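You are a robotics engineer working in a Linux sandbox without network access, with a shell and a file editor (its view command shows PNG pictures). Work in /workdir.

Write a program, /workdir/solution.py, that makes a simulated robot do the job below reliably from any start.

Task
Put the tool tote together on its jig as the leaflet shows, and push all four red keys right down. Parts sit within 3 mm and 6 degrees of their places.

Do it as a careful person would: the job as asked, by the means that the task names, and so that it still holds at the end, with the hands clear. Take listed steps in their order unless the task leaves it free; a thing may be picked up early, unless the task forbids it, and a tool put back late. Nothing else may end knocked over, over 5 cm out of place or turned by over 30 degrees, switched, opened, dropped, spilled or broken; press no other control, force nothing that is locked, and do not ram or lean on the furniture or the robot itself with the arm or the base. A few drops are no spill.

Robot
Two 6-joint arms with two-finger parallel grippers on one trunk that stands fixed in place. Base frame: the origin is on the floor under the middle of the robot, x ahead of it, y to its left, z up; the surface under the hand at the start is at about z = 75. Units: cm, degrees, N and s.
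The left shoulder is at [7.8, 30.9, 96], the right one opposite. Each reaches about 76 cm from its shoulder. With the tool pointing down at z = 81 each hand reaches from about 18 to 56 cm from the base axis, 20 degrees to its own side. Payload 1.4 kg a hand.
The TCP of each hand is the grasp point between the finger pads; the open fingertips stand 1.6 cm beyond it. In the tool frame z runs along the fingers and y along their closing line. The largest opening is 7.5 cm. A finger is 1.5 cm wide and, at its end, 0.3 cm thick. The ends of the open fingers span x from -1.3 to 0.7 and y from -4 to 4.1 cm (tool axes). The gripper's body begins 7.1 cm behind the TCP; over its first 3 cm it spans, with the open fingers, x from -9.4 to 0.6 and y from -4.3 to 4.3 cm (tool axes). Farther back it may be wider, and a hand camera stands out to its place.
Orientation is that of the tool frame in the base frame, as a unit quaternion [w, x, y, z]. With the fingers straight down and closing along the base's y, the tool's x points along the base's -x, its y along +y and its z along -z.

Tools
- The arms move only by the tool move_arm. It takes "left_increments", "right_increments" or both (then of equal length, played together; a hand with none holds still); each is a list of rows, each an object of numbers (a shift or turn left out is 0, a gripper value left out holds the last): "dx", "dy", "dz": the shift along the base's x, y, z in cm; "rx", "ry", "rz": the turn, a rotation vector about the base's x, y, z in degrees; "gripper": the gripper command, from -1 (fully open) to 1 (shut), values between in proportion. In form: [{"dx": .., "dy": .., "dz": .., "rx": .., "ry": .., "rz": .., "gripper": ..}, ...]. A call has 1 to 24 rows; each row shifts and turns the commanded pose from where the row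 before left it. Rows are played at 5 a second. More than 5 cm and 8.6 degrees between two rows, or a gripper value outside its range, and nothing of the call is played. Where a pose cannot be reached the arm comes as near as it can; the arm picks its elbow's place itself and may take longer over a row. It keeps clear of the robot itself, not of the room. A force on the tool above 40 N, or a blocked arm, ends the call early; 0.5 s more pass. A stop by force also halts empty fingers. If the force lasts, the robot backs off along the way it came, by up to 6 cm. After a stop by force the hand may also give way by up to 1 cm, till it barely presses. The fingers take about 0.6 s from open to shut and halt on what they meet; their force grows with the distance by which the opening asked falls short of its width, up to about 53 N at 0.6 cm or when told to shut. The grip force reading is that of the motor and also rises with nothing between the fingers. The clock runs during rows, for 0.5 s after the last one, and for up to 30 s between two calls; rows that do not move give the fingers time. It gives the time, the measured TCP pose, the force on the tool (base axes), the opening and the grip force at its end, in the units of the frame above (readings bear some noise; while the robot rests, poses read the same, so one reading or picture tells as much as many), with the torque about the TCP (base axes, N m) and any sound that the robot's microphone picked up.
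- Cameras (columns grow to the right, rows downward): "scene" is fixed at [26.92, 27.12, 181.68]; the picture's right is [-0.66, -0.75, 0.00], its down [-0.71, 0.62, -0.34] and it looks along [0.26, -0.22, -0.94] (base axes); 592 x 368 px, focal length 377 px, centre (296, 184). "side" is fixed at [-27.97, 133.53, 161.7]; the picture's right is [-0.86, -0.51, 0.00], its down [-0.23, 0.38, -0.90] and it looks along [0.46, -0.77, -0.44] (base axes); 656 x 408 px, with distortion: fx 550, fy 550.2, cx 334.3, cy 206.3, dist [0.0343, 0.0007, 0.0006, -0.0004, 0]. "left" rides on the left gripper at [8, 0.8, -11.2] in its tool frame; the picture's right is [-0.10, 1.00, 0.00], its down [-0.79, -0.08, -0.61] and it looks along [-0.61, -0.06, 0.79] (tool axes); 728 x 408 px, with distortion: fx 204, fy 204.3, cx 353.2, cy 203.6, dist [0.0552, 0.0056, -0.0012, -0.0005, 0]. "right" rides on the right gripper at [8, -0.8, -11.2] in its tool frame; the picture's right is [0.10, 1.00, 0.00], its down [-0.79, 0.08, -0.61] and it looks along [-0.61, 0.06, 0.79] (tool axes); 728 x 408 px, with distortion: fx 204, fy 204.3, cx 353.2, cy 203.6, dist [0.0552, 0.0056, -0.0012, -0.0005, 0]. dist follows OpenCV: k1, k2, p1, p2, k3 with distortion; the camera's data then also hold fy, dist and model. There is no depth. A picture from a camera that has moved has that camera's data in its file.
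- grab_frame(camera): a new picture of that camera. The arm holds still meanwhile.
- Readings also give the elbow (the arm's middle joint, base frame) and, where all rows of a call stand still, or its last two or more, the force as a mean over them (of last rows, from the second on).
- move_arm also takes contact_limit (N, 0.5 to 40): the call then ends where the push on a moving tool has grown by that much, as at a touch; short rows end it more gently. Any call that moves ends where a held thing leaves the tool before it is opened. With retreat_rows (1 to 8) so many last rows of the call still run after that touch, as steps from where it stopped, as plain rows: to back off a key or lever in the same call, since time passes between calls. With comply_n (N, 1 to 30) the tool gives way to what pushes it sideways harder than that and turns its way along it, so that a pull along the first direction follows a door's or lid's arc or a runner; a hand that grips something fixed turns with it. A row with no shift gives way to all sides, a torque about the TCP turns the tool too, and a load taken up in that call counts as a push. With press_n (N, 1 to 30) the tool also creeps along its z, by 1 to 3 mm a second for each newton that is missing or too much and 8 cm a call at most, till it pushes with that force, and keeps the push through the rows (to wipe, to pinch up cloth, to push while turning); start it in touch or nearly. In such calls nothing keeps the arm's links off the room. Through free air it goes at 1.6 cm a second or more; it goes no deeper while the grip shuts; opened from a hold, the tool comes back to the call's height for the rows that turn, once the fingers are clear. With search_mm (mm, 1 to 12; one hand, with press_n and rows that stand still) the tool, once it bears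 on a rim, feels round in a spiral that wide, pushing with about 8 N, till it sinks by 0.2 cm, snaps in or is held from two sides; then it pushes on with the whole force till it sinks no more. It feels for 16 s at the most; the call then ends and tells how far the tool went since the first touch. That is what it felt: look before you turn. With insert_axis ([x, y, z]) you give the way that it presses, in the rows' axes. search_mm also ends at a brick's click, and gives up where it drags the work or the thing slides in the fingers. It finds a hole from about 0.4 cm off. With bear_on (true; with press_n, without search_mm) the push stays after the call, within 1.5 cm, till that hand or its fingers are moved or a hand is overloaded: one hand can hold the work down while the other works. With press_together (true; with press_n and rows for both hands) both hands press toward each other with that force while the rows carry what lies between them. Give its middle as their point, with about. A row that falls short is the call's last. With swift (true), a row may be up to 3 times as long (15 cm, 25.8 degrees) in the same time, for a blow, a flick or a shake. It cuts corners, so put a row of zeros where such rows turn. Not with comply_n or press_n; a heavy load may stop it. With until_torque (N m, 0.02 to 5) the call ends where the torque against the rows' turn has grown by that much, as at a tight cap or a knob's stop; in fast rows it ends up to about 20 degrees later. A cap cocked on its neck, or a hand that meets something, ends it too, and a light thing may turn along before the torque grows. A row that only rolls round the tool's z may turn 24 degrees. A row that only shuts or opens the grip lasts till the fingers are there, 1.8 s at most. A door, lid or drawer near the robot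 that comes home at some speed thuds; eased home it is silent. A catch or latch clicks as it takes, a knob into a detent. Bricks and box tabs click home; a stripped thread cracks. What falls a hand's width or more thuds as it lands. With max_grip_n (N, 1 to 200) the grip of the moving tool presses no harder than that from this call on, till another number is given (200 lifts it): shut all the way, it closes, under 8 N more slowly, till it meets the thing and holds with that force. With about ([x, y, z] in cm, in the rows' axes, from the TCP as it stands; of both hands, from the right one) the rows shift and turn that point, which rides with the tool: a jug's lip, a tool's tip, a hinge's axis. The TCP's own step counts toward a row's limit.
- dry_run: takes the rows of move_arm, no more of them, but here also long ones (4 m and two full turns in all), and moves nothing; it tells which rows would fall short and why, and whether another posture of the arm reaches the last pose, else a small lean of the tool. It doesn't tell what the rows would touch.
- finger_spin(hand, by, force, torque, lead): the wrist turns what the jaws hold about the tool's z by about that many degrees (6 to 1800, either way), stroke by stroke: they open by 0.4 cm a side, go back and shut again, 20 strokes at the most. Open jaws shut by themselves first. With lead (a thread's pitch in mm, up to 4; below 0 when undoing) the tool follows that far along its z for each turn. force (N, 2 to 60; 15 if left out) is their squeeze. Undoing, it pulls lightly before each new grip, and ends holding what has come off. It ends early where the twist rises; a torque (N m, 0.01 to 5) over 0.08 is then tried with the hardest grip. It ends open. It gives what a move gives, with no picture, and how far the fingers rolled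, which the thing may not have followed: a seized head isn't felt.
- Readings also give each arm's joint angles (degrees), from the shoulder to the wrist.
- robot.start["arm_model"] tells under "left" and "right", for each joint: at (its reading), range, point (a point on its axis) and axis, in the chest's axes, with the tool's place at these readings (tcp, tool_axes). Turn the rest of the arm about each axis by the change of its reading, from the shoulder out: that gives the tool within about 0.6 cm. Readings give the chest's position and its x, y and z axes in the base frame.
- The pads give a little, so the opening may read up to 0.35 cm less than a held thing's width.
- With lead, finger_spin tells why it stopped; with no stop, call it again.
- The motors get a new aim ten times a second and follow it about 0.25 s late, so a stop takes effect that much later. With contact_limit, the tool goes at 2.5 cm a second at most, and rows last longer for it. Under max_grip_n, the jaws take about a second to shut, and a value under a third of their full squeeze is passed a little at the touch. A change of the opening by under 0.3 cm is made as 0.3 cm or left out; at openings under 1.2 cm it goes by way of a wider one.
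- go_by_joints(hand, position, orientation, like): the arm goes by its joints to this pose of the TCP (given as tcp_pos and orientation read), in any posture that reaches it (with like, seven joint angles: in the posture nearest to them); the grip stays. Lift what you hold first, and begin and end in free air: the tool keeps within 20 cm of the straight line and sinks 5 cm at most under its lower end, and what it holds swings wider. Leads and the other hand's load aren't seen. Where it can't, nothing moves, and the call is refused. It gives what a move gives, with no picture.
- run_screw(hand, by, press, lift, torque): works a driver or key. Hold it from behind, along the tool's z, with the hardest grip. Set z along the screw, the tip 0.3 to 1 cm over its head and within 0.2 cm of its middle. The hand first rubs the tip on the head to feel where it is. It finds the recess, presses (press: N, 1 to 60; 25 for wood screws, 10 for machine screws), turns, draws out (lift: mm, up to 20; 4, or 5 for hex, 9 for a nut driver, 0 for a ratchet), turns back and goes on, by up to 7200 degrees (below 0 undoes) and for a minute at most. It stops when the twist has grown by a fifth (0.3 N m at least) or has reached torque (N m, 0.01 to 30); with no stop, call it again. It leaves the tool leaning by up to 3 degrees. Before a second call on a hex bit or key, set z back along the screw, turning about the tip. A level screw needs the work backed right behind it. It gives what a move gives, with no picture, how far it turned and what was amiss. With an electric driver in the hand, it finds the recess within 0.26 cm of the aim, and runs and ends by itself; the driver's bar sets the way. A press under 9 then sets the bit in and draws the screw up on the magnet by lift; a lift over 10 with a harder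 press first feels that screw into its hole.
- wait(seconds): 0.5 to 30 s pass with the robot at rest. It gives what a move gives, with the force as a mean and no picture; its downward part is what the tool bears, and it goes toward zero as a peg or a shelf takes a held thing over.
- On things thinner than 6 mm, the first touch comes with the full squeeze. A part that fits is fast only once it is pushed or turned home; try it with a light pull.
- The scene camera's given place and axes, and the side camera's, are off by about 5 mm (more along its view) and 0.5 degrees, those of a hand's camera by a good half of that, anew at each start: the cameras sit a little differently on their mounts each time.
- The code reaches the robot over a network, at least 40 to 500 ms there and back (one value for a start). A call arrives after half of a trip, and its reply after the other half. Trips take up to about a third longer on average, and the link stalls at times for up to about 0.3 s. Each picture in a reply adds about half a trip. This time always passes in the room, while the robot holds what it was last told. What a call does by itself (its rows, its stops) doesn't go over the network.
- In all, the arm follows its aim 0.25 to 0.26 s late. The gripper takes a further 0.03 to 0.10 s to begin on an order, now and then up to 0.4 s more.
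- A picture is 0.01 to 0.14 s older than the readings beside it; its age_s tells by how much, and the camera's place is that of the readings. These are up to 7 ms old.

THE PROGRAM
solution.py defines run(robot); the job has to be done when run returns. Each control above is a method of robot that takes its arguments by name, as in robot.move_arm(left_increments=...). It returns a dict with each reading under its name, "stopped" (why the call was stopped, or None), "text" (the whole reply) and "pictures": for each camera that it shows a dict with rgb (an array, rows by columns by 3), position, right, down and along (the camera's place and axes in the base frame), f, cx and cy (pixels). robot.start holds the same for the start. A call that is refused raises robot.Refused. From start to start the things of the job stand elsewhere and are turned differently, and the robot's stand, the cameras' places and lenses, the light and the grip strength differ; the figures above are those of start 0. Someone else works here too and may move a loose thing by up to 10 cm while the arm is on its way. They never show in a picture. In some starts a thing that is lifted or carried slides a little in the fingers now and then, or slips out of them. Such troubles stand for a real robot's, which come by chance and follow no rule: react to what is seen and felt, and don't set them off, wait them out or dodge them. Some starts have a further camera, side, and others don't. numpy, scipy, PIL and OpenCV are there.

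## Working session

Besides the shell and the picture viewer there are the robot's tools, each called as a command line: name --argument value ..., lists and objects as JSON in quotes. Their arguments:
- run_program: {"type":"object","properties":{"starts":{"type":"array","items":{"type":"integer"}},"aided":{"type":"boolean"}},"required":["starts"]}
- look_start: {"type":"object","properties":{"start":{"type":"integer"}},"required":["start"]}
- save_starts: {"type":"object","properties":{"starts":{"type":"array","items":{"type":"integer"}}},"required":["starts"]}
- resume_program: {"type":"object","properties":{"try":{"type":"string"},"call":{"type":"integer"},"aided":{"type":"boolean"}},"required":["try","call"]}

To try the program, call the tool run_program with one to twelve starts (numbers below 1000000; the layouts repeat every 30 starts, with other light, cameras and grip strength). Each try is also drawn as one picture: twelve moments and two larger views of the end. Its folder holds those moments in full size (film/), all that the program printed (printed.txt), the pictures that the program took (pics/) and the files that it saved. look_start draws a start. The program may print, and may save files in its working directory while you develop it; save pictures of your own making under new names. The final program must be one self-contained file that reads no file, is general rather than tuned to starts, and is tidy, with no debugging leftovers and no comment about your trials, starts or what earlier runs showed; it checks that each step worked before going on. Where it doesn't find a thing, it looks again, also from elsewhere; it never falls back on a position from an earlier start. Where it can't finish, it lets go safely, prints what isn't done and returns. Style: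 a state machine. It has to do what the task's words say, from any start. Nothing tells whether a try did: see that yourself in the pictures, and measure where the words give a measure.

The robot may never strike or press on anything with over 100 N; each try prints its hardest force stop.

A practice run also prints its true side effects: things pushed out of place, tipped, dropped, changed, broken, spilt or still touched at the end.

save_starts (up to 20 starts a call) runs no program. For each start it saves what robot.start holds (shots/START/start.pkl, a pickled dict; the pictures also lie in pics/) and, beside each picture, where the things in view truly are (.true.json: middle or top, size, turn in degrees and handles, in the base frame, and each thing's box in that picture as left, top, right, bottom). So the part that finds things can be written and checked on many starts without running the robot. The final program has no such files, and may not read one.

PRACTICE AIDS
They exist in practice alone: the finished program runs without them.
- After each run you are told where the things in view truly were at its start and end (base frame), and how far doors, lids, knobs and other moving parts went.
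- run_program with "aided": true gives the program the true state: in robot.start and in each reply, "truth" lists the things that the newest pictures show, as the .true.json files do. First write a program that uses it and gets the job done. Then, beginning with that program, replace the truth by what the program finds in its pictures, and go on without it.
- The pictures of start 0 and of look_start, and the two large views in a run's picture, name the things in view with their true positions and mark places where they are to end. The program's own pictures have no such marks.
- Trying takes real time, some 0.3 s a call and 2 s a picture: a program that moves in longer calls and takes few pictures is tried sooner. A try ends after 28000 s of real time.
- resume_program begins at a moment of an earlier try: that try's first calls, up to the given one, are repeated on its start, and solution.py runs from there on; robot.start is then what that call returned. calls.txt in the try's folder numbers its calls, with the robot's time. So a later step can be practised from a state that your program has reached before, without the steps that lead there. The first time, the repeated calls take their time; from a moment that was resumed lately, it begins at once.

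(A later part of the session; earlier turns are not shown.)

```bash
cd /workdir && cat src/50_world.py && cat dev/dbg.py
```

```text
# ---------------------------------------------------------------- what is known about the scene

# Pixels by which a whole straight edge may seem to lie off its place.
LINE_ERROR = 0.3
# Below this share of agreeing edges a picture is not believed.
POOR_FIT = 0.3


def climb(score, start, doubt, rounds=5, count=240):
    """The best-scoring pose near the start, by drawing ever narrower samples."""
    random, middle = np.random.default_rng(0), np.zeros(6)
    for _ in range(rounds):
        drawn = random.multivariate_normal(middle, doubt, count)
        best = drawn[np.argsort(-score(start @ twist(drawn)))[:count // 12]]
        middle, doubt = best.mean(0), 0.8 * np.cov(best.T) + 0.1 * doubt
    return start @ twist(middle)


def tone_agreement(view, points, tones, cameras):
    """Correlation of the points' own tones with the picture, for each pose of the camera."""
    seen = sample(view.tone, view.project(points, cameras)) * TONE_WEIGHTS
    seen, tones = seen - seen.mean(-2, keepdims=True), (tones - tones.mean(0)) * TONE_WEIGHTS
    return (seen * tones).sum((-1, -2)) / (np.linalg.norm(seen, axis=(-1, -2)) * np.linalg.norm(tones) + 1e-9)


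class Body:
    """A thing with a pose: fixed, lying loose, or riding in the hand that holds it.

    Its guide is the slot that it was last pushed into, until it has been seen to sit there."""

    def __init__(self, name, shape, place=None):
        self.name, self.shape, self.known = name, shape, place is not None
        self.local = self.last_rest = place if self.known else np.eye(4)
        self.holder = self.block = self.slot = self.guide = None

    @property
    def pose(self):
        return self.holder.pose @ self.local if self.holder else self.local

    @property
    def solid(self):
        return self.shape, self.pose


class World:
    """The bodies and the arms, with one covariance over all that is unknown about them."""

    def __init__(self, fixed, parts):
        self.fixed, self.parts, self.arms = fixed, parts, []
        self.finger, self.carriage, self.palm = finger_shape(), carriage_shape(), palm_shape()
        self.wrist, self.limb = wrist_shape(), limb_shape()
        self.table = Shape([box(-23, 19, -50, 50, -3, -BOARD_THICKNESS)], "pine", 50)
        for k, part in enumerate(parts):
            part.block = np.arange(6 * k, 6 * k + 6)
        self.cov = np.diag(np.r_[np.tile(spread(0.01, 0.05), len(parts)), Arm.DOUBT, Arm.DOUBT] ** 2)

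    @property
    def bodies(self):
        return self.fixed + [part for part in self.parts if part.known]

    def find_jig(self, view):
        """The pose of the robot's base frame from a fixed camera, and how well the jig matches there."""
        solids = [body.solid for body in self.bodies] + [(self.table, np.eye(4))]
        above = np.array(list(itertools.product(np.arange(-22.3, 19, 1.5), np.arange(-49.3, 50, 1.5), [30])))
        reach, which, _ = cast(solids, above, np.tile(-Z, (len(above), 1)))
        points, tones = above - np.outer(reach, Z), np.array([TONES[shape.material] for shape, _ in solids])[which]

        def score(jigs):
            return np.concatenate([tone_agreement(view, points, tones, inverse(batch) @ view.pose)
                                   for batch in np.array_split(jigs, len(jigs) // 200 + 1)])

        guesses = np.array([shift(x, y, TABLE_HEIGHT + BOARD_THICKNESS) @ spin("z", angle * DEG) for x, y, angle
                            in itertools.product(range(34, 70, 3), range(-27, 28, 3), range(-24, 25, 8))])
        jig = climb(score, guesses[score(guesses).argmax()], np.diag(spread((2, 2, 0), (0, 0, 4)) ** 2))
        return inverse(jig), score(jig[None])[0]

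    def link(self, body):
        out = body.holder.link(len(self.cov)) if body.holder else np.zeros((6, len(self.cov)))
        if body.block is not None:
            out[:, body.block] = adjoint(body.pose)
        return out

    def loosen(self, parts, sigmas, frame=None):
        """Allows for an unseen motion of the parts, all as one, in the axes of a frame."""
        frame = shift(parts[0].pose[:3, 3]) if frame is None else frame
        effect = np.zeros((len(self.cov), 6))
        for part in parts:
            effect[part.block] = adjoint(inverse(part.pose) @ frame) * sigmas
        self.cov = self.cov + effect @ effect.T

    def assume(self, part, place, sigmas, frame=None, holder=None):
        """Forgets what was known of a part and starts from a new guess."""
        part.holder, part.known = holder, True
        part.local = inverse(holder.pose) @ place if holder else place
        self.cov = self.cov.copy()
        self.cov[part.block], self.cov[:, part.block] = 0, 0
        self.loosen([part], sigmas, frame)

    def relabel(self, part, turn):
        """Describes a part by a turn that leaves it the same."""
        change = np.eye(len(self.cov))
        change[np.ix_(part.block, part.block)] = adjoint(inverse(turn))
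        part.local, self.cov = part.local @ turn, change @ self.cov @ change.T

    def doubt(self, part):
        """Standard deviations of a part's pose, in its own axes."""
        link = adjoint(inverse(part.pose)) @ self.link(part)
        return np.sqrt(np.diag(link @ self.cov @ link.T))

    def age(self, arm):
        """An arm's passing errors change as it moves."""
        keep = np.exp(-arm.travelled / (15 * DEG) - min(arm.travelled / DEG, 0.1))
        block, arm.travelled = arm.block[-6:], 0.0
        scale = np.ones(len(self.cov))
        scale[block] = keep
        self.cov = self.cov * scale * scale[:, None]
        self.cov[block, block] += (1 - keep ** 2) * (0.15 * DEG) ** 2
        arm.errors = arm.errors * np.array([1, 1, 1, keep])[:, None]
        arm.refresh()

    def save(self):
        return self.cov, [dict(vars(thing)) for thing in self.parts + self.arms]

    def restore(self, saved):
        self.cov = saved[0]
        for thing, state in zip(self.parts + self.arms, saved[1]):
            vars(thing).update(state)

    def correct(self, step):
        for arm in self.arms:
            arm.correct(step)
        for part in self.parts:
            part.local = part.local @ twist(step[part.block])

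    def hand_solids(self, arm, tool=None, opening=None):
        tool, half = arm.pose if tool is None else tool, shift(0, (opening or arm.opening) / 2, 0)
        jaws = (tool @ half, tool @ np.diag([1, -1, 1, 1]) @ half)
        return [*itertools.product((self.finger, self.carriage), jaws), (self.palm, tool)]

    def arm_solids(self, arm, tool=None):
        """The whole of an arm, roughly, as it stands in the way of the other one."""
        tool = arm.pose if tool is None else tool
        limbs = arm.base @ arm.chain(arm.angles_for(tool))[1:3]
        return self.hand_solids(arm, tool) + [(self.wrist, tool)] + [(self.limb, limb) for limb in limbs]

    def solids(self, arm, without=None):
        return [body.solid for body in self.bodies if body is not without] + self.hand_solids(arm) + self.arm_solids(arm.other)

    def absorb(self, arm, view, fingers=False):
        """Moves the estimate until the model's edges lie on the picture's, and notes the share that do."""
        bodies, size = self.bodies, len(self.cov)
        camera = arm.link(size, camera=True)
        links = np.array([self.link(body) for body in bodies] + [arm.link(size)] * 2) - camera
        doubts = links @ self.cov @ links.transpose(0, 2, 1)
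        moved, view.pose = np.zeros(size), arm.camera
        blind = view.blind_spot(self.hand_solids(arm)[2 * fingers:])
        blind = np.maximum(blind, np.minimum(view.blind_spot(self.arm_solids(arm.other)[:2]), 1))
        for scale in (8, 4, 2, 1.2, 0.7):
            solids = self.solids(arm)
            which, index, points, pixels, normals = view.edges(solids, range(len(bodies) + 2 * fingers))
            local = np.array([solids[i][0].points[k] for i, k in zip(which, index)])
            lines = np.unique([(i, solids[i][0].lines[k]) for i, k in zip(which, index)], axis=0, return_inverse=True)[1]
            gradient = view.gradient(points, normals)
            slopes = np.c_[gradient, np.cross(points, gradient)]
            doubt = np.sqrt(np.einsum("ni,nij,nj->n", slopes, doubts[which], slopes))
            if scale > 1.2 and (doubt > scale / 2).sum() < 10:
                continue
            width = np.clip(1.5 * doubt, min(scale, 1), scale)
            offsets, strengths, plain = view.find_edges(solids, pixels, normals, int(3 * scale + 1), blind)
            trust = np.minimum(strengths / 0.35, 1) * np.sqrt(strengths / (strengths[:, :1] + 1e-6))
            for _ in range(4):
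                frames = np.array([frame for _, frame in self.solids(arm)])[which]
                now = view.project(carry(frames, local[:, None])[:, 0])
                gaps = offsets - ((now - pixels) * normals).sum(1)[:, None]
                weights = trust / (1 + (gaps / width[:, None]) ** 2) ** 2
                pick = np.arange(len(gaps)), weights.argmax(1)
                gap, weight = gaps[pick], weights[pick] / (1.5 * width) ** 2
                weight /= 1 + LINE_ERROR ** 2 * np.bincount(lines, weight)[lines]
                information, pull = np.zeros((size, size)), np.zeros(size)
                for i in np.unique(which):
                    own = which == i
                    weighted = slopes[own].T * weight[own]
                    information += links[i].T @ (weighted @ slopes[own]) @ links[i]
                    pull += links[i].T @ (weighted @ gap[own])
                system = np.eye(size) + self.cov @ information
                step = np.linalg.solve(system, self.cov @ pull - moved)
                self.correct(step)
                moved, view.pose = moved + step, arm.camera
        self.cov = np.linalg.solve(system, self.cov)
        self.cov = (self.cov + self.cov.T) / 2
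        agrees = (np.abs(gap) < 1) & (strengths[pick] > 0.1)
        votes = plain * np.minimum(6 / np.bincount(lines)[lines], 1)
        view.fit = agrees[plain].mean()
        view.shares = {body: np.average(agrees, weights=votes * (which == i))
                       for i, body in enumerate(bodies) if votes[which == i].sum() > 8}

    def align(self, arm, view):
        """Brings a camera that is far off near enough for its edges to be matched."""
        view.pose = arm.camera
        solids = self.solids(arm) + [(self.table, np.eye(4))]
        rays = view.rays(view.grid(9).reshape(-1, 2))
        reach, which, _ = cast(solids, view.pose[:3, 3], rays)
        tones = np.array([TONES[shape.material] for shape, _ in solids])[which]
        use = (which >= 0) & (tones[:, 2] > TONES["black"][2])
        points = view.pose[:3, 3] + rays[use] * reach[use, None]
        link = adjoint(inverse(view.pose)) @ arm.link(len(self.cov), camera=True)
        doubt = link @ self.cov @ link.T
        found = climb(lambda cameras: tone_agreement(view, points, tones[use], cameras), view.pose,
                      doubt + np.diag(spread(0.3, 1) ** 2), rounds=7)
        step = apart(inverse(view.pose) @ found, np.eye(4))
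        self.correct(self.cov @ link.T @ np.linalg.solve(doubt, step))

    def look(self, arm, fingers=False):
        """Takes a picture with the arm's camera and learns from it."""
        for each in self.arms:
            self.age(each)
        view = View(arm.robot.grab_frame(camera=arm.name)["pictures"][arm.name])
        before, enough = self.save(), POOR_FIT
        if fingers:
            self.align(arm, view)
        self.absorb(arm, view, fingers)
        if view.fit < POOR_FIT and not fingers:
            self.restore(before)
            self.cov = self.cov + np.diag(np.isin(np.arange(len(self.cov)), arm.block[-6:]) * DEG ** 2)
            self.align(arm, view)
            self.absorb(arm, view)
            enough = 2 * POOR_FIT
        if view.fit < enough:
            self.restore(before)
            view.pose, view.fit, view.shares = arm.camera, 0.0, {}
        self.balance(arm, view)
        return view

    def recapture(self, arm, view, part, sigmas, frame, guesses):
        """Where a part's edges agree badly, tries whether it has moved by more than was allowed for."""
        before, shares = self.save(), view.shares
        pixels, outcomes = view.project(carry(part.pose, part.shape.outline)), [(max(shares[part] + 0.17, 0.45), before, shares)]
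        for guess in (part.pose, *guesses):
            part.local = part.local @ inverse(part.pose) @ guess
            self.loosen([part], sigmas, frame)
            self.absorb(arm, view)
            if np.linalg.norm(view.project(carry(part.pose, part.shape.outline)) - pixels, axis=1).max() > 1.5:
                outcomes.append((view.shares.get(part, 0), self.save(), view.shares))
            self.restore(before)
        _, best, view.shares = max(outcomes, key=lambda outcome: outcome[0])
        self.restore(best)
        view.pose = arm.camera
        return best is not before

    def balance(self, arm, view):
        """Takes the camera's colour cast from the blue of the board."""
        pixels = view.grid(16).reshape(-1, 2)
        on_board = (cast(self.solids(arm), view.pose[:3, 3], view.rays(pixels))[1] == 0) & (sample(view.glare, pixels) == 0)
        if on_board.sum() > 40:
            arm.tint = np.median(sample(view.tone, pixels[on_board]), axis=0)[:2] - TONES["blue"][:2]
        view.tint = arm.tint

    def is_gone(self, arm, view, part):
        """Whether much of a part's place shows in a picture, with neither its colour nor its edges."""
        outline = view.project(carry(part.pose, part.shape.outline))
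        low, high = np.clip([outline.min(0), outline.max(0)], 3, view.size - 4)
        pixels = np.stack(np.meshgrid(*np.linspace(low, high, 45).T), -1).reshape(-1, 2)
        rays = view.rays(pixels)
        reach = cast([part.solid], view.pose[:3, 3], rays)[0]
        whole = cv2.erode(np.isfinite(reach).reshape(45, 45).astype(np.uint8), np.ones((3, 3))).ravel() > 0
        alike = sample(view.looks_like(part.shape.material).astype(np.float32), pixels)
        hidden = cv2.dilate(view.blind_spot(self.hand_solids(arm)), np.ones((7, 7))) + view.glare
        inner = whole & (reach < cast(self.solids(arm, part), view.pose[:3, 3], rays)[0])
        inner &= (alike > 0.5) | (sample(hidden, pixels) == 0)
        shows = inner.mean() * np.prod(high - low) > 40 and inner.sum() * view.contains(outline).mean() > 0.4 * whole.sum()
        return shows and view.fit >= POOR_FIT and alike[inner].mean() < 0.3 and view.shares.get(part, 0) < 0.5

    def gaps(self, points, ignore=(), enough=3.0, more=()):
        """The gap from each point to the bodies that no hand holds, and to further solids."""
        flat = points.reshape(-1, 3)
        gaps = np.full(len(flat), float(enough))
        for shape, frame in [body.solid for body in self.bodies if not body.holder and body not in ignore] + [*more]:
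            hull = carry(frame, np.array(list(itertools.product(*zip(shape.low, shape.high)))))
            near = np.flatnonzero(flat[:, 2] < hull[:, 2].max() + enough)
            near = near[((flat[near] > hull.min(0) - enough) & (flat[near] < hull.max(0) + enough)).all(1)]
            if len(near):
                gaps[near] = np.minimum(gaps[near], shape.distance(carry(inverse(frame), flat[near])))
        return gaps.reshape(points.shape[:-1])
"""dev harness: logging, overlays, checkpoints"""
import sys,os,pickle,time,copy
sys.path.insert(0,'/workdir/dev')
import tote
from tote import *
np.set_printoptions(precision=2,suppress=True,linewidth=220)
class Proxy:
    def __init__(s,robot): s.r=robot; s.start=robot.start; s.Refused=robot.Refused; s.n=0; s.truth=robot.start.get('truth'); s.pic=None; s.B=s.hold=s.job=None; s.t=0; s.last=None
    def __getattr__(s,k):
        if k.startswith('__'): raise AttributeError(k)
        def f(**kw):
            s.n+=1; r=getattr(s.r,k)(**kw)
            if r.get('truth'): s.truth=r['truth']
            if k=='grab_frame': s.pic=r['pictures'][kw['camera']]
            elif k!='dry_run': s.t=r.get('t',s.t); s.last=r
            if k=='dry_run' and 'would meet' in r['text']: log(' dry',r['text'][:120])
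            if k not in ('grab_frame','dry_run') and (r['stopped'] or 'out of reach' in r['text'] or 'ound' in r['text'] or 'heard' in r['text']): log('!!',r['stopped'],[l for l in r['text'].split('\n') if not l.startswith(('left_','right_','chest','t:','truth'))][:4])
            return r
        return f
    def __reduce__(s): return (Dummy,())
class Dummy: pass
P=None
def log(*a):
    with open('log.txt','a') as f: print(f'[{P.n if P else 0}]',*a,file=f)
def overlay(world,arm,v,sc=1,rgb=None):
    rgb=np.clip(v.smooth-12,0,255) if rgb is None else rgb
    im=cv2.resize((255*(rgb[:,:,::-1]/255.)**.7).astype(np.uint8),None,fx=sc,fy=sc,interpolation=cv2.INTER_CUBIC)
    so=world.solids(arm); wh,k,X_,u,n=v.edges(so,range(len(so)-1))
    for x,i in zip(((u+.5)*sc-.5).round().astype(int),wh):
        c=(0,255,0) if i>=len(world.fixed) else (255,255,0)
        im[x[1]:x[1]+1+(sc>1),x[0]:x[0]+1+(sc>1)]=c
    return np.ascontiguousarray(im[::-1,::-1])
_look=World.look; NL=[0]
def look(s,arm,*a,**k):
    os.makedirs('L',exist_ok=True); t=time.process_time(); pre=s.save(); pre=(pre[0].astype(np.float64),[{k_:(v_ if not isinstance(v_,(Body,Arm,Shape,Proxy)) else ('ref',(s.parts+s.arms).index(v_)) if v_ in s.parts+s.arms else 'keep') for k_,v_ in d.items()} for d in pre[1]])
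    v=_look(s,arm,*a,**k); dt=time.process_time()-t
    post=s.save(); post=(post[0],[{k_:(v_ if not isinstance(v_,(Body,Arm,Shape,Proxy)) else ('ref',(s.parts+s.arms).index(v_)) if v_ in s.parts+s.arms else 'keep') for k_,v_ in d.items()} for d in post[1]])
    pic=dict(P.pic); rgb=pic.pop('rgb'); pic['png']=cv2.imencode('.png',rgb,[cv2.IMWRITE_PNG_COMPRESSION,1])[1]
    pickle.dump(dict(pre=pre,post=post,pic=pic,arm=arm.name,args=(a,k),truth=P.truth,cam=v.pose),open(f'L/{P.n:04d}.pkl','wb'))
    if not os.path.exists('L/world.pkl'): pickle.dump(s,open('L/world.pkl','wb'))
    log('look',arm.name,'fit %.2f'%v.fit,'%.1fs'%dt,' '.join('%s:%.2f'%(b.name,q) for b,q in v.shares.items() if q is not None and b.block is not None))
    return v
def install(robot):
    global P
    P=Proxy(robot); World.look=look; return P
def load(run,n,which='post',w=None):
    w=w or pickle.load(open(f'{run}/L/world.pkl','rb')); d=pickle.load(open(f'{run}/L/{int(n):04d}.pkl','rb')); th=w.parts+w.arms
    w.arms[0].other,w.arms[1].other=w.arms[::-1]; w.cov=d[which][0]; w.carriage,w.palm=carriage_shape(),palm_shape()
    for t,st in zip(th,d[which][1]):
        for k,v in st.items():
            if isinstance(v,str) and v=='keep': continue
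            setattr(t,k,th[v[1]] if isinstance(v,tuple) and len(v)==2 and isinstance(v[0],str) and v[0]=='ref' else v)
    pic=d['pic']; pic['rgb']=cv2.imdecode(pic['png'],1); v=View(pic); v.rgb=pic['rgb']; arm=[a for a in w.arms if a.name==d['arm']][0]; v.pose=arm.camera
    class Rb:
        def grab_frame(s,camera): return dict(pictures={camera:pic})
    arm.robot=Rb()
    return w,arm,v,d

# ---- job harness
def fmt(T):
    r=Rotation.from_matrix(T[:3,:3]).as_rotvec()/DEG
    return '(%.2f %.2f %.2f)'%tuple(T[:3,3])
def d6(d): return '(%.2f %.2f %.2f | %.1f %.1f %.1f)'%tuple(d/spread(1,1))
NAMES={'tote end':'end','tote side':'side','tote divider':'divider','tote handle':'handle','tenon key':'key','tote bottom':'bottom'}
def versus(part):
    if not P.truth or P.B is None: return ''
    c=centre_of(part)[:3,3]; ts=[t for t in P.truth if NAMES.get(t['name'])==part.name]
    if not ts: return ''
    t=min(ts,key=lambda t:np.linalg.norm(np.array(t['centre'])-P.B-c)); p=np.array(t['centre'])-P.B
    return 'true(%.1f %.1f %.1f y%.0f t%.0f) est-true(%.2f %.2f %.2f)'%(*p,t['yaw'],t['tilt'],*(c-p))
def trace(cls,name,after):
    f=getattr(cls,name)
    def g(s,*a,**k):
        r=f(s,*a,**k); after(s,r,*a,**k); return r
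    setattr(cls,name,g)
def traces():
    def slide(s,r,goal,pace=0,touching=False): log(' slide',s.name[0],'T' if touching else '','to',fmt(goal),'miss',d6(s.miss(goal)),'F',s.force.round(0))
    trace(Arm,'slide',slide)
    trace(Arm,'grip',lambda s,r,o:log(' grip',s.name[0],o,'->',s.opening))
    trace(Planner,'travel',lambda s,r,arm,goal,o=None:log(' travel',arm.name[0],fmt(goal),'miss',d6(arm.miss(goal)),'room %.0f'%arm.room(arm.angles)))
    def watch(s,r,arm,o=None):
        p=arm.held; J=P.job
        log(' watch',p.name,'at',d6(apart(p.pose,J.slot.goal)),'inhand',d6(apart(inverse(CONTACT)@p.local@(inverse(p.local) if P.hold is None else P.hold)@CONTACT,SAME)),versus(p))
    trace(Handling,'watch',watch)
    def take(s,r,g): P.hold=squared(g.hold); log(' took',g.arm.name,g.part.name,'merit %.2f'%g.merit,'open',g.opening,[i for i,h in enumerate(KINDS[g.part.name].lifts) if h is g.hold])
    trace(Handling,'take',take)
    def pr(*a):
        import traceback
        e=sys.exc_info()[1]; log('##',*a); print(*[str(x)[:130] for x in a])
        if e is not None and not isinstance(e,Setback): log('##!',traceback.format_exc()); print('CRASH')
    tote.print=pr
    trace(Handling,'stroke',lambda s,r,arm,a,b,spot,force=0,wiggle=None:log(' stroke f',np.round(force,1),'W' if wiggle is not None else '','to',d6(apart(b@shift(spot),P.job.slot.goal@shift(spot)))[:18],'at',d6(-s.offset(arm,P.job.slot.goal,spot)),'F',arm.force.round(0)))
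    trace(Handling,'press',lambda s,r,arm,tool,spot,d,f:log(' press',f,'miss',d6(arm.miss(tool,spot)),'F',arm.force.round(0),P.job.slot.part and versus(P.job.slot.part)))
    trace(Handling,'post_observer',lambda s,r,*a:log(' observer',s.observer and fmt(s.observer.camera)))
    def follow(s,r,*a,**k):
        with open('K.pkl','ab') as f: pickle.dump((s.name,s.angles,s.aim,s.force,P.last[s.name+'_ft_torque'],s.side,s.bias,s.held and s.held.name,a[1:],a[0]),f)
    trace(Arm,'follow',follow)
    trace(World,'recapture',lambda s,r,arm,v,p,*a:log(' recapture',arm.name,p.name,r,'%.2f'%v.shares.get(p,-1),len(a[2])))
    trace(Handling,'confirm',lambda s,r,arm,p:log(' confirm',p.name,fmt(p.pose),versus(p)))
    trace(Handling,'find',lambda s,r,arm,v,p,near=None:r and log(' find',p.name,fmt(p.pose),p.pose[2,:3],'yaw %.0f'%np.degrees(np.arctan2(*(-p.pose[1::-1,2] if p.name=='key' else p.pose[1::-1,0]))),versus(p)))
def drive(robot,resume=None,stop=None):
    import traceback
    rb=install(robot); traces(); os.makedirs('C',exist_ok=True)
    if resume:
        import glob
        job,name,rb.n,B=pickle.load(open(glob.glob(f'/workdir/runs/{resume[0]}*/C/{resume[1]:04d}*.pkl')[0],'rb')); job.robot=rb
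        if B is not None: rb.B=B
        for a in job.world.arms:
            a.robot=rb
            if not hasattr(a,'lens'): a.lens=Lens(pickle.load(open('/workdir/shots/0/start.pkl','rb'))['pictures'][a.name])
        job.world.arms[0].other,job.world.arms[1].other=job.world.arms[::-1]
        fresh=leaflet()
        for a,b in zip(job.slots,fresh): a.offsets,a.holds,a.nominal,a.relays=b.offsets,b.holds,b.nominal,0
        state=getattr(job,name)
        rb.start=dict(pickle.load(open('/workdir/shots/0/start.pkl','rb')),truth=rb.truth); rb.start['pictures'].pop('side',0); f2=Job(rb)
        for a,b in ((job,f2),(job.planner,f2.planner),(job.hands,f2.hands),(job.world,f2.world),*zip(job.slots,f2.slots),*zip(job.world.arms,f2.world.arms),*zip(job.world.parts,f2.world.parts)):
            for k,v in vars(b).items():
                if not hasattr(a,k) or k in ('shape','backdrop'): setattr(a,k,v)
    else:
        job=Job(rb); state=job.find_jig
        e=[t for t in rb.truth or [] if t['name']=='tote end']
        if len({tuple(t['centre']) for t in e})==2: rb.B=np.array([e[0]['centre'][0]-5,np.mean(list({t['centre'][1] for t in e})),76.1])
    rb.job=job
    try:
        while state:
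            log('==',state.__name__,job.slot and job.slot.label,'t=%.0f'%rb.t,*([d6(apart(job.slot.part.pose,job.slot.nominal)),versus(job.slot.part)] if job.slot and job.slot.part else []))
            pickle.dump((job,state.__name__,rb.n,getattr(rb,'B',None)),open(f'C/{rb.n:04d}.pkl','wb'))
            if stop and stop(job,state.__name__): break
            state=job.step(state) if hasattr(job,'step') else state()
    except Exception: log(traceback.format_exc()); print(traceback.format_exc()[-600:])
    return job
```

```bash
cd /workdir && cat src/20_shapes.py && sed -n 1,140p src/60_plan.py && grep -n "seat_key\|press\|check_tote\|== finish" runs/065_start87/log.txt | cut -c1-220
```

```text
# ---------------------------------------------------------------- the kit, the jig and the hand

TABLE_HEIGHT = 75.0
BOARD_THICKNESS = 1.1
FLOOR = 3.8
END_Y, SIDE_X, DIVIDER_Y, KEY_Y, HANDLE_Z = 10.7, 5.0, 3.5, 12.1, 12.2
KEY_NECK = 0.2
BOARD_MIDDLE, BOARD_REACH = np.array([-2.5, 0]), np.array([17.5, 46])
RACK, POCKETS = (-10.0, 26.5), (-7.2, -2.4, 2.4, 7.2)


def bottom_shape():
    tenons = bevel(box(-2, 2, -15, 15, 2.4, FLOOR), "xy", (1.78, 15), (2, 14.7), MIRROR_BOTH)
    tenons = bevel(tenons, "yz", (15, 3.6), (14.7, FLOOR), MIRROR_ONE)
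    tenons = bevel(tenons, "yz", (15, 2.6), (14.7, 2.4), MIRROR_ONE)
    holes = [box(-0.53, 0.53, 11.3 * s, 12.9 * s, 0, 9) for s in (1, -1)]
    cleats = [box(-4.7, 4.7, 6.15 * s, 7.2 * s, 1.5, 2.4) for s in (1, -1)]
    return Shape(carve(tenons, [box(-9, 9, -10, 10, 0, 9)] + holes)
                 + [box(-5.5, 5.5, -10, 10, 2.4, FLOOR)] + cleats, "pine")


def end_shape():
    """Stands on its origin, with its grooves toward -y."""
    panel = bevel(box(-6.6, 6.6, -0.7, 0.7, 0, 14.6), "xz", (2.6, 14.6), (6.6, 9), MIRROR_ONE)
    grooves = [box(4.46 * s, 5.54 * s, -2, -0.2, 3.75, 20) for s in (1, -1)]
    holes = [box(-3.6, 3.6, -2, 2, -1, 1), box(-2.05, 2.05, -2, 2, 2.35, 3.85),
             box(-1.15, 1.15, -2, 2, 11.35, 13.05)]
    return Shape(carve(panel, grooves + holes), "cherry")


def side_shape():
    """Stands on its origin, with its grooves toward -y."""
    plank = bevel(box(-10.45, 10.45, -0.5, 0.5, 0, 5), "xz", (10.25, 0), (10.45, 0.3), MIRROR_ONE)
    return Shape(carve(plank, [box(3.06 * s, 3.94 * s, -2, -0.1, -1, 9) for s in (1, -1)]), "pine")


def divider_shape():
    plate = bevel(box(-4.85, 4.85, -0.4, 0.4, 0, 4.8), "xz", (4.65, 0), (4.85, 0.3), MIRROR_ONE)
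    return Shape([bevel(plate, "xz", (4.7, 4.8), (4.85, 4.55), MIRROR_ONE)], "beech")


def handle_shape():
    bar = bevel(box(-15, 15, -1.1, 1.1, -0.8, 0.8), "xy", (15, 0.85), (14.55, 1.1), MIRROR_BOTH)
    bar = bevel(bar, "xz", (15, 0.57), (14.55, 0.8), MIRROR_BOTH)
    return Shape(carve(bar, [box(11.3 * s, 12.9 * s, -0.53, 0.53, -2, 2) for s in (1, -1)]), "walnut")


def key_shape():
    """The head is up and broad along x."""
    shank = box(-0.5, 0.5, -0.69, 0.69, -2.6, KEY_NECK)
    shank = bevel(shank, "xz", (0.2, -2.6), (0.5, -1.4), MIRROR_ONE)
    shank = bevel(shank, "yz", (0.38, -2.6), (0.69, -1.4), MIRROR_ONE)
    head = bevel(box(-1.1, 1.1, -0.7, 0.7, KEY_NECK, 2.6), "yz", (0.44, 2.6), (0.7, 2.34), MIRROR_ONE)
    return Shape([shank, bevel(head, "xz", (0.84, 2.6), (1.1, 2.34), MIRROR_ONE)], "red", pitch=0.15)


def holder_shape(inner, outer, slot, width, height):
    return Shape([box(inner * a, outer * a, slot * b, width * b, 0, height) for a, b in MIRROR_BOTH],
                 "pine")


def jig_shapes():
    """Name, shape and place of everything that is fixed to the board."""
    fences = [box(5.6 * s, 6.6 * s, -4, 4, 0, 3.3) for s in (1, -1)]
    pockets = [box(-0.58, 0.58, y - 0.78, y + 0.78, -1, 9) for y in POCKETS]
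    for_end = holder_shape(4.2, 6.2, 0.75, 1.25, 1.4)
    for_side = holder_shape(7.0, 8.2, 0.55, 1.05, 1.0)
    for_divider = holder_shape(2.9, 4.1, 0.45, 0.95, 1.0)
    return [("board", Shape([box(-20, 15, -46, 46, -BOARD_THICKNESS, 0)], "blue", 0.6), (0, 0)),
            ("label", Shape([box(11, 14.1, -10, 10, 0, 0.02)], "white"), (0, 0)),
            ("block", Shape([box(-5.5, 5.5, -6, 6, 0, 2.4)] + fences, "beech"), (0, 0)),
            ("rack", Shape(carve(box(-1.3, 1.3, -9, 9, 0, 3), pockets), "pine"), RACK),
            ("holder", for_end, (5, 22.2)), ("holder", for_end, (5, -22.2)),
            ("holder", for_side, (0, -30)), ("holder", for_side, (0, -36)),
            ("holder", for_divider, (5, 29)), ("holder", for_divider, (5, 34.5))]


def finger_shape():
    """The finger on the tool's +y side, with its pad at y = 0."""
    tip = bevel(box(-2.72, 0.75, 0, 0.62, -1.48, 1.38), "xz", (-0.8, 1.38), (-2.72, -1.48))
    root = bevel(box(-6, 0.75, 0, 2.65, -6.3, -1.48), "xz", (-2.72, -1.48), (-3.74, -3))
    return Shape([bevel(tip, "yz", (0.24, 1.38), (0.62, -1.48)), bevel(root, "yz", (0.62, -1.48), (1.68, -4))], "black")


def carriage_shape():
    """The broad root of that finger."""
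    return Shape([box(-9.4, 0.8, 0, 2.75, -6.8, -5.1)], "black", 2.0)


def palm_shape():
    return Shape([box(-9.4, 0.7, -4.4, 4.4, -14, -6.7)], "black", 2.0)


def wrist_shape():
    """The gripper's motor, and the camera with its strut."""
    return Shape([box(-8, -0.8, -3.6, 3.6, -23, -14), box(1, 10.2, -2.4, 2.4, -14.6, -10.2)], "black", 4.0)


def limb_shape():
    return Shape([box(-4.5, 4.5, -4.5, 4.5, -4, 29)], "black", 8.0)


@functools.cache
def drum_points():
    """Points on the motor that stands out from the wrist, in the frame of its joint."""
    return np.array([(x, radius * np.cos(angle), radius * np.sin(angle)) for angle in np.arange(14) * np.pi / 7
                     for x, radius in ((-10.2, 1.5), (-10.2, 3.1), (-8.8, 3.1), (-7.4, 3.1), (-6, 3.1))])


@functools.lru_cache(maxsize=32)
def hand_points(opening):
    """Points on the fingers, the palm, the motor and the camera, in the tool's frame."""
    points = []
    for z, far, thickness in ((1.6, -0.4, 0.3), (1.1, -0.75, 0.4), (0.6, -1.1, 0.55), (0, -1.5, 0.7),
                              (-0.8, -2.1, 0.9), (-1.6, -2.8, 1.1), (-2.4, -3.5, 1.35),
                              (-3.2, -4.2, 1.65), (-4, -5.1, 2), (-4.6, -6, 2.3),
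                              (-5.1, -9.7, 2.75), (-6.2, -9.7, 2.75), (-7, -9.7, 2.75)):
        across = np.array([opening / 2, opening / 2 + thickness])
        points += itertools.product(np.linspace(far, 0.8, int(0.8 - far) + 2), np.r_[across, -across], [z])
    for x, y, z in itertools.product(np.linspace(-9.4, 0.6, 9), np.linspace(-4.3, 4.3, 9), (-6.2, -7.6, -9)):
        if z > -7 or abs(y) > 4.2 or abs(x + 4.4) > 4.9:
            points.append((x, y, z))
    for angle, z in itertools.product(np.arange(12) * 30 * DEG, np.arange(-10, -20, -1.5)):
        points.append((2.9 * np.cos(angle) - 4.4, 2.9 * np.sin(angle), z))
    strut = np.linspace((-1.5, 0, -13), (8.5, 0, -12.2), 9)
    camera = np.array(list(itertools.product((-1.4, 0, 1.4), (-2.1, -0.7, 0.7, 2.1), (-2.8, -1.4, 0))))
    plug = np.linspace((-9.4, -1.2, -10.6), (-9.4, 1.2, -10.6), 3)
    return np.vstack([points, plug, strut + Y, strut - Y, carry(shift(8, 0, -11.2) @ spin("y", -37.6 * DEG), camera)])


# ---------------------------------------------------------------- keeping clear of things

# Degrees by which an arm may swing across the robot's front to work down at the board.
MOST_SWING = 60
CROSSING_GAP = 1.8
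# The x and z of the front edge of the plate that carries the arms.
TRUNK_EDGE = np.array([16, 85.5])


class Grasp(NamedTuple):
    """A way to take a part: the turn under which it is seen, the tool's pose on it, and the opening."""
    merit: float
    arm: Arm
    part: Body
    turn: np.ndarray
    hold: np.ndarray
    opening: float


def gripped_width(part, hold):
    hold = squared(hold)
    pads = carry(hold, np.array(list(itertools.product((-0.3, 0.15, 0.6), [0], (0.3, 0.65, 1.0, 1.4)))))
    return sum(20 - part.shape.cast(pads - 20 * way, np.tile(way, (len(pads), 1)))[0].min()
               for way in (hold[:3, 1], -hold[:3, 1]))


def backed_off(tool, distance):
    """The tool drawn back, half along its fingers and half upward."""
    back = Z - 0.7 * tool[:3, 2]
    return shift(np.multiply.outer(distance, back / np.linalg.norm(back))) @ tool


class Planner:
    """Checks and finds ways for a hand, and for what it carries, among the known bodies."""

    def __init__(self, world):
        self.world, self.failed = world, []
        self.backdrop = Shape([box(17.5, 60, -90, 90, -BOARD_THICKNESS, 27)], "white", 50), SAME

    def arm_gaps(self, arm, angles, opening, ignore=(), load=None, more=()):
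        """The least gap of the hand, its load, the wrist and the forearm in each posture; the board may come nearer."""
        world = self.world
        points = hand_points(opening) if load is None else np.vstack([hand_points(opening), load])
        trunk = (carry(arm.flange(angles), points)[..., ::2] - TRUNK_EDGE).max(-1)
        frames = arm.base @ arm.chain(angles + arm.error(angles, arm.side))
        points = np.concatenate([carry(arm.place(angles), points), carry(frames[..., 4, :, :], drum_points())], -2)
        joints = frames[..., :3, 3]
        limbs = np.concatenate([np.linspace(joints[..., k, :], joints[..., k + 1, :], 5, axis=-2) for k in (2, 3)], -2)
        more, ignore = [*more, self.backdrop], [*ignore, world.fixed[0]]
        beside = (np.abs(points[..., :2] - BOARD_MIDDLE) - BOARD_REACH).max(-1)
        above = np.minimum(np.maximum(points[..., 2], beside), points[..., 2] + BOARD_THICKNESS)
        return np.min([world.gaps(points, ignore, 3.0, more).min(-1), above.min(-1) + 0.6, trunk.min(-1),
                       world.gaps(limbs, ignore, 8.0, more).min(-1) - 5], axis=0)

    def in_the_way(self, arm, tools=()):
        """The solids of the other arm and its load, where it is and at further poses."""
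        other = arm.other
        return [solid for tool in (other.pose, *tools) for solid in self.world.arm_solids(other, tool)
                + ([(other.held.shape, tool @ other.held.local)] if other.held else [])]

    def ladder(self, arm, foot, opening, load):
        """Postures that rise from a pose for as long as they stay clear, aslant if they must, and their gaps."""
        heights, ladders = np.arange(0, 26, 0.8), []
        rises = [np.outer(heights, Z + slant) for slant in (0 * Z, -0.3 * X, 0.3 * Y, -0.3 * Y, 0.3 * X, -foot[:3, 2])]
        for rise in [*rises, np.outer(heights, Z) - np.outer(np.minimum(heights, 2.4), Z + foot[:3, 2])]:
            rungs = arm.angles_for(shift(rise) @ foot)
            rungs = arm.eased_in(rungs, rungs[:1])
            gaps = self.arm_gaps(arm, rungs, opening, load=load, more=self.in_the_way(arm))
            ladders.append((rungs, gaps, min(gaps[0] - 0.2, 0.8) - np.minimum.accumulate(gaps)))
            if ladders[-1][2].max() < 0 and gaps.max() > CROSSING_GAP:
                break
        least = max(min(squeeze[5] for _, _, squeeze in ladders), 0) + 1e-6
        ladders = [(rungs[squeeze < min(least, 0.6)], gaps[squeeze < min(least, 0.6)]) for rungs, gaps, squeeze in ladders]
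        return max(ladders, key=lambda ladder: (ladder[1].max() > CROSSING_GAP, len(ladder[1])))

    def withdraw(self, arm):
        """Raises an empty hand off whatever it is at."""
        rungs = self.ladder(arm, arm.pose, arm.opening, np.zeros((0, 3)))[0][:6]
        if len(rungs) > 1:
            arm.sweep(rungs, 0.8)

    def objection(self, arm, postures):
        """What the robot would have against running through some postures."""
        postures = postures[np.unique(np.linspace(0, len(postures) - 1, 22).round().astype(int))]
        text = arm.robot.dry_run(**{arm.name + "_increments": arm.rows(postures, (99, 180))})["text"]
        return text if "would meet" in text else ""

    def crossings(self):
        """Heights at which to cross over, each with two bends to the path and the gap to keep: the plainest first."""
        levels, random = (-9, 3, 6, 9, 12, 15, 18, 21, 25, 30), np.random.default_rng(0)
        yield from ((level, np.zeros((2, 6)), CROSSING_GAP) for level in levels)
        for k in range(300):
            bends = random.normal(size=(2, 6)) * [[1], [0.5]] * (12, 20, 20, 20, 12, 12) * min(0.4 + k / 100, 1.5) * DEG
            yield random.choice(levels), bends, CROSSING_GAP if k < 150 else 1.0

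    def travel(self, arm, goal, opening=None):
        """Takes the hand to a pose by the lowest way that is clear: up, across by the joints, and down."""
        if arm.room(arm.angles_for(goal)) < -3:
            raise Setback(f"the {arm.name} arm cannot reach that far")
        load = carry(arm.held.local, arm.held.shape.outline) if arm.held else np.zeros((0, 3))
        widest, more, objections = max(arm.opening, opening or 0), self.in_the_way(arm), 0
        ladders = [self.ladder(arm, arm.pose, arm.opening, load), self.ladder(arm, goal, opening or arm.opening, load)]
        levels = [carry(arm.place(rungs), np.vstack([hand_points(widest), load]))[..., 2].min(1) for rungs, _ in ladders]
        for level, bends, margin in self.crossings():
            (up, up_gaps), (down, down_gaps) = [[column[:np.sum(heights < level) + 1] for column in ladder]
                                                for ladder, heights in zip(ladders, levels)]
            ends = np.array([up[-1], down[-1]])
            shares = np.linspace(0, 1, int((np.ptp(ends, axis=0).max() + 3 * np.abs(bends).max()) / (2 * DEG)) + 2)
            across = np.c_[1 - shares, shares] @ ends + np.sin(np.outer(shares, (np.pi, 2 * np.pi))) @ bends
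            across = arm.eased_in(across, ends)
            gaps = self.arm_gaps(arm, across, widest, load=load, more=more)
            if gaps.min() > margin and objections < 20:
                if not self.objection(arm, np.vstack([up[::3], across, down[::-3]])):
                    break
                objections += 1
        else:
            raise Setback(f"no clear way for the {arm.name} arm")
        for leg, gaps, width in ((up, up_gaps, None), (across, gaps, opening), (down[::-1], down_gaps, None)):
            if len(leg) > 1:
                arm.sweep(leg, 2.6 if gaps.min() > 1.5 else 1.3, width)

    def shown(self, arm, spots, tools, margin):
        """For each pose of an open hand, which spots lie within its picture and not behind its fingers."""
        eye, hand = arm.mount[:3, 3], self.world.hand_solids(arm, SAME, OPEN - margin / 25)
        free = np.isinf(cast(hand, eye, (carry(inverse(tools), spots) - eye).reshape(-1, 3))[0])
        return free.reshape(len(tools), -1) & arm.lens.contains(arm.lens.project(spots, tools @ arm.mount), margin)

    def vantage(self, arm, spots, toward, distance, busy=()):
        """A pose from which the camera sees the spots, as nearly as it can from the given side and
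        distance, and clear of the poses that the other hand is about to take."""
        world, other = self.world, arm.other
        tools = np.array([tool_at((0, 0, 0), heading, lean)
                          for heading in range(-90, 91, 15) for lean in range(-12, 61, 12)])
        sights = np.array([(across, -up, 1) for across in (-0.9, -0.45, 0, 0.45, 0.9) for up in (0.15, 0.55)])
        sights /= np.linalg.norm(sights, axis=1, keepdims=True)
        cameras, scales = tools @ arm.mount, np.array([1, 1.25, 1.55])[:, None, None]
        lines = sights @ np.swapaxes(cameras[:, :3, :3], 1, 2)
        eyes = spots.mean(0) - distance * scales[..., None] * lines
        tools = (shift(eyes - cameras[:, None, :3, 3]) @ tools[:, None]).reshape(-1, 4, 4)
199:[179] == seat_key left key of the bottom t=253 (0.12 0.05 0.04 | -0.1 0.1 -0.0) true(0.1 12.2 3.6 y-90 t0) est-true(0.02 -0.05 0.04)
206:[191]  press [ 0.   2.4  4.8  8.4 12.  12.  12.   7.2  3.6  0. ] miss (-0.05 -0.02 -0.05 | 0.3 0.7 -0.5) F [ 8. -1.  0.] true(0.1 12.2 3.6 y-90 t0) est-true(0.02 -0.05 0.04)
292:[270] == seat_key right key of the bottom t=415 (0.08 0.06 0.02 | 0.2 -0.1 0.1) true(0.1 -12.1 3.6 y90 t0) est-true(-0.02 0.06 0.02)
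300:[284]  press [ 0.   2.4  4.8  8.4 12.  12.  12.   7.2  3.6  0. ] miss (-0.01 0.02 -0.04 | -0.5 0.1 -0.0) F [ 2.  1. -2.] true(0.1 -12.1 3.6 y90 t0) est-true(-0.03 0.05 0.02)
750:[687] == seat_key left key of the handle t=1019 (0.15 0.10 0.01 | -0.4 -0.1 0.3) true(0.1 12.2 12.8 y-91 t0) est-true(0.05 -0.00 0.01)
761:[704]  press [ 0.   2.4  4.8  8.4 12.  12.  12.   7.2  3.6  0. ] miss (0.02 0.16 -0.13 | 0.1 -0.2 -0.1) F [ 1. -1. -1.] true(0.1 12.2 12.8 y-91 t0) est-true(0.04 -0.00 0.01)
848:[782] == seat_key right key of the handle t=1176 (0.04 0.16 0.03 | 0.4 -0.0 -0.3) true(0.0 -12.0 12.8 y89 t0) est-true(0.04 0.06 0.03)
857:[794]  press [ 0.   2.4  4.8  8.4 12.  12.  12.   7.2  3.6  0. ] miss (-0.20 0.59 1.03 | 1.2 -1.2 0.5) F [-3. -2. -2.] true(0.0 -11.7 12.9 y90 t4) est-true(0.04 -0.24 -0.07)
861:[796] == check_tote right key of the handle t=1195 (0.04 0.17 0.06 | 0.0 0.0 -0.2) true(0.0 -11.7 12.8 y90 t0) est-true(0.04 -0.23 0.06)
868:[806] == finish right key of the handle t=1214 (0.04 0.21 0.01 | 0.0 0.1 -0.2) true(0.0 -11.7 12.8 y90 t0) est-true(0.04 -0.19 0.01)
```

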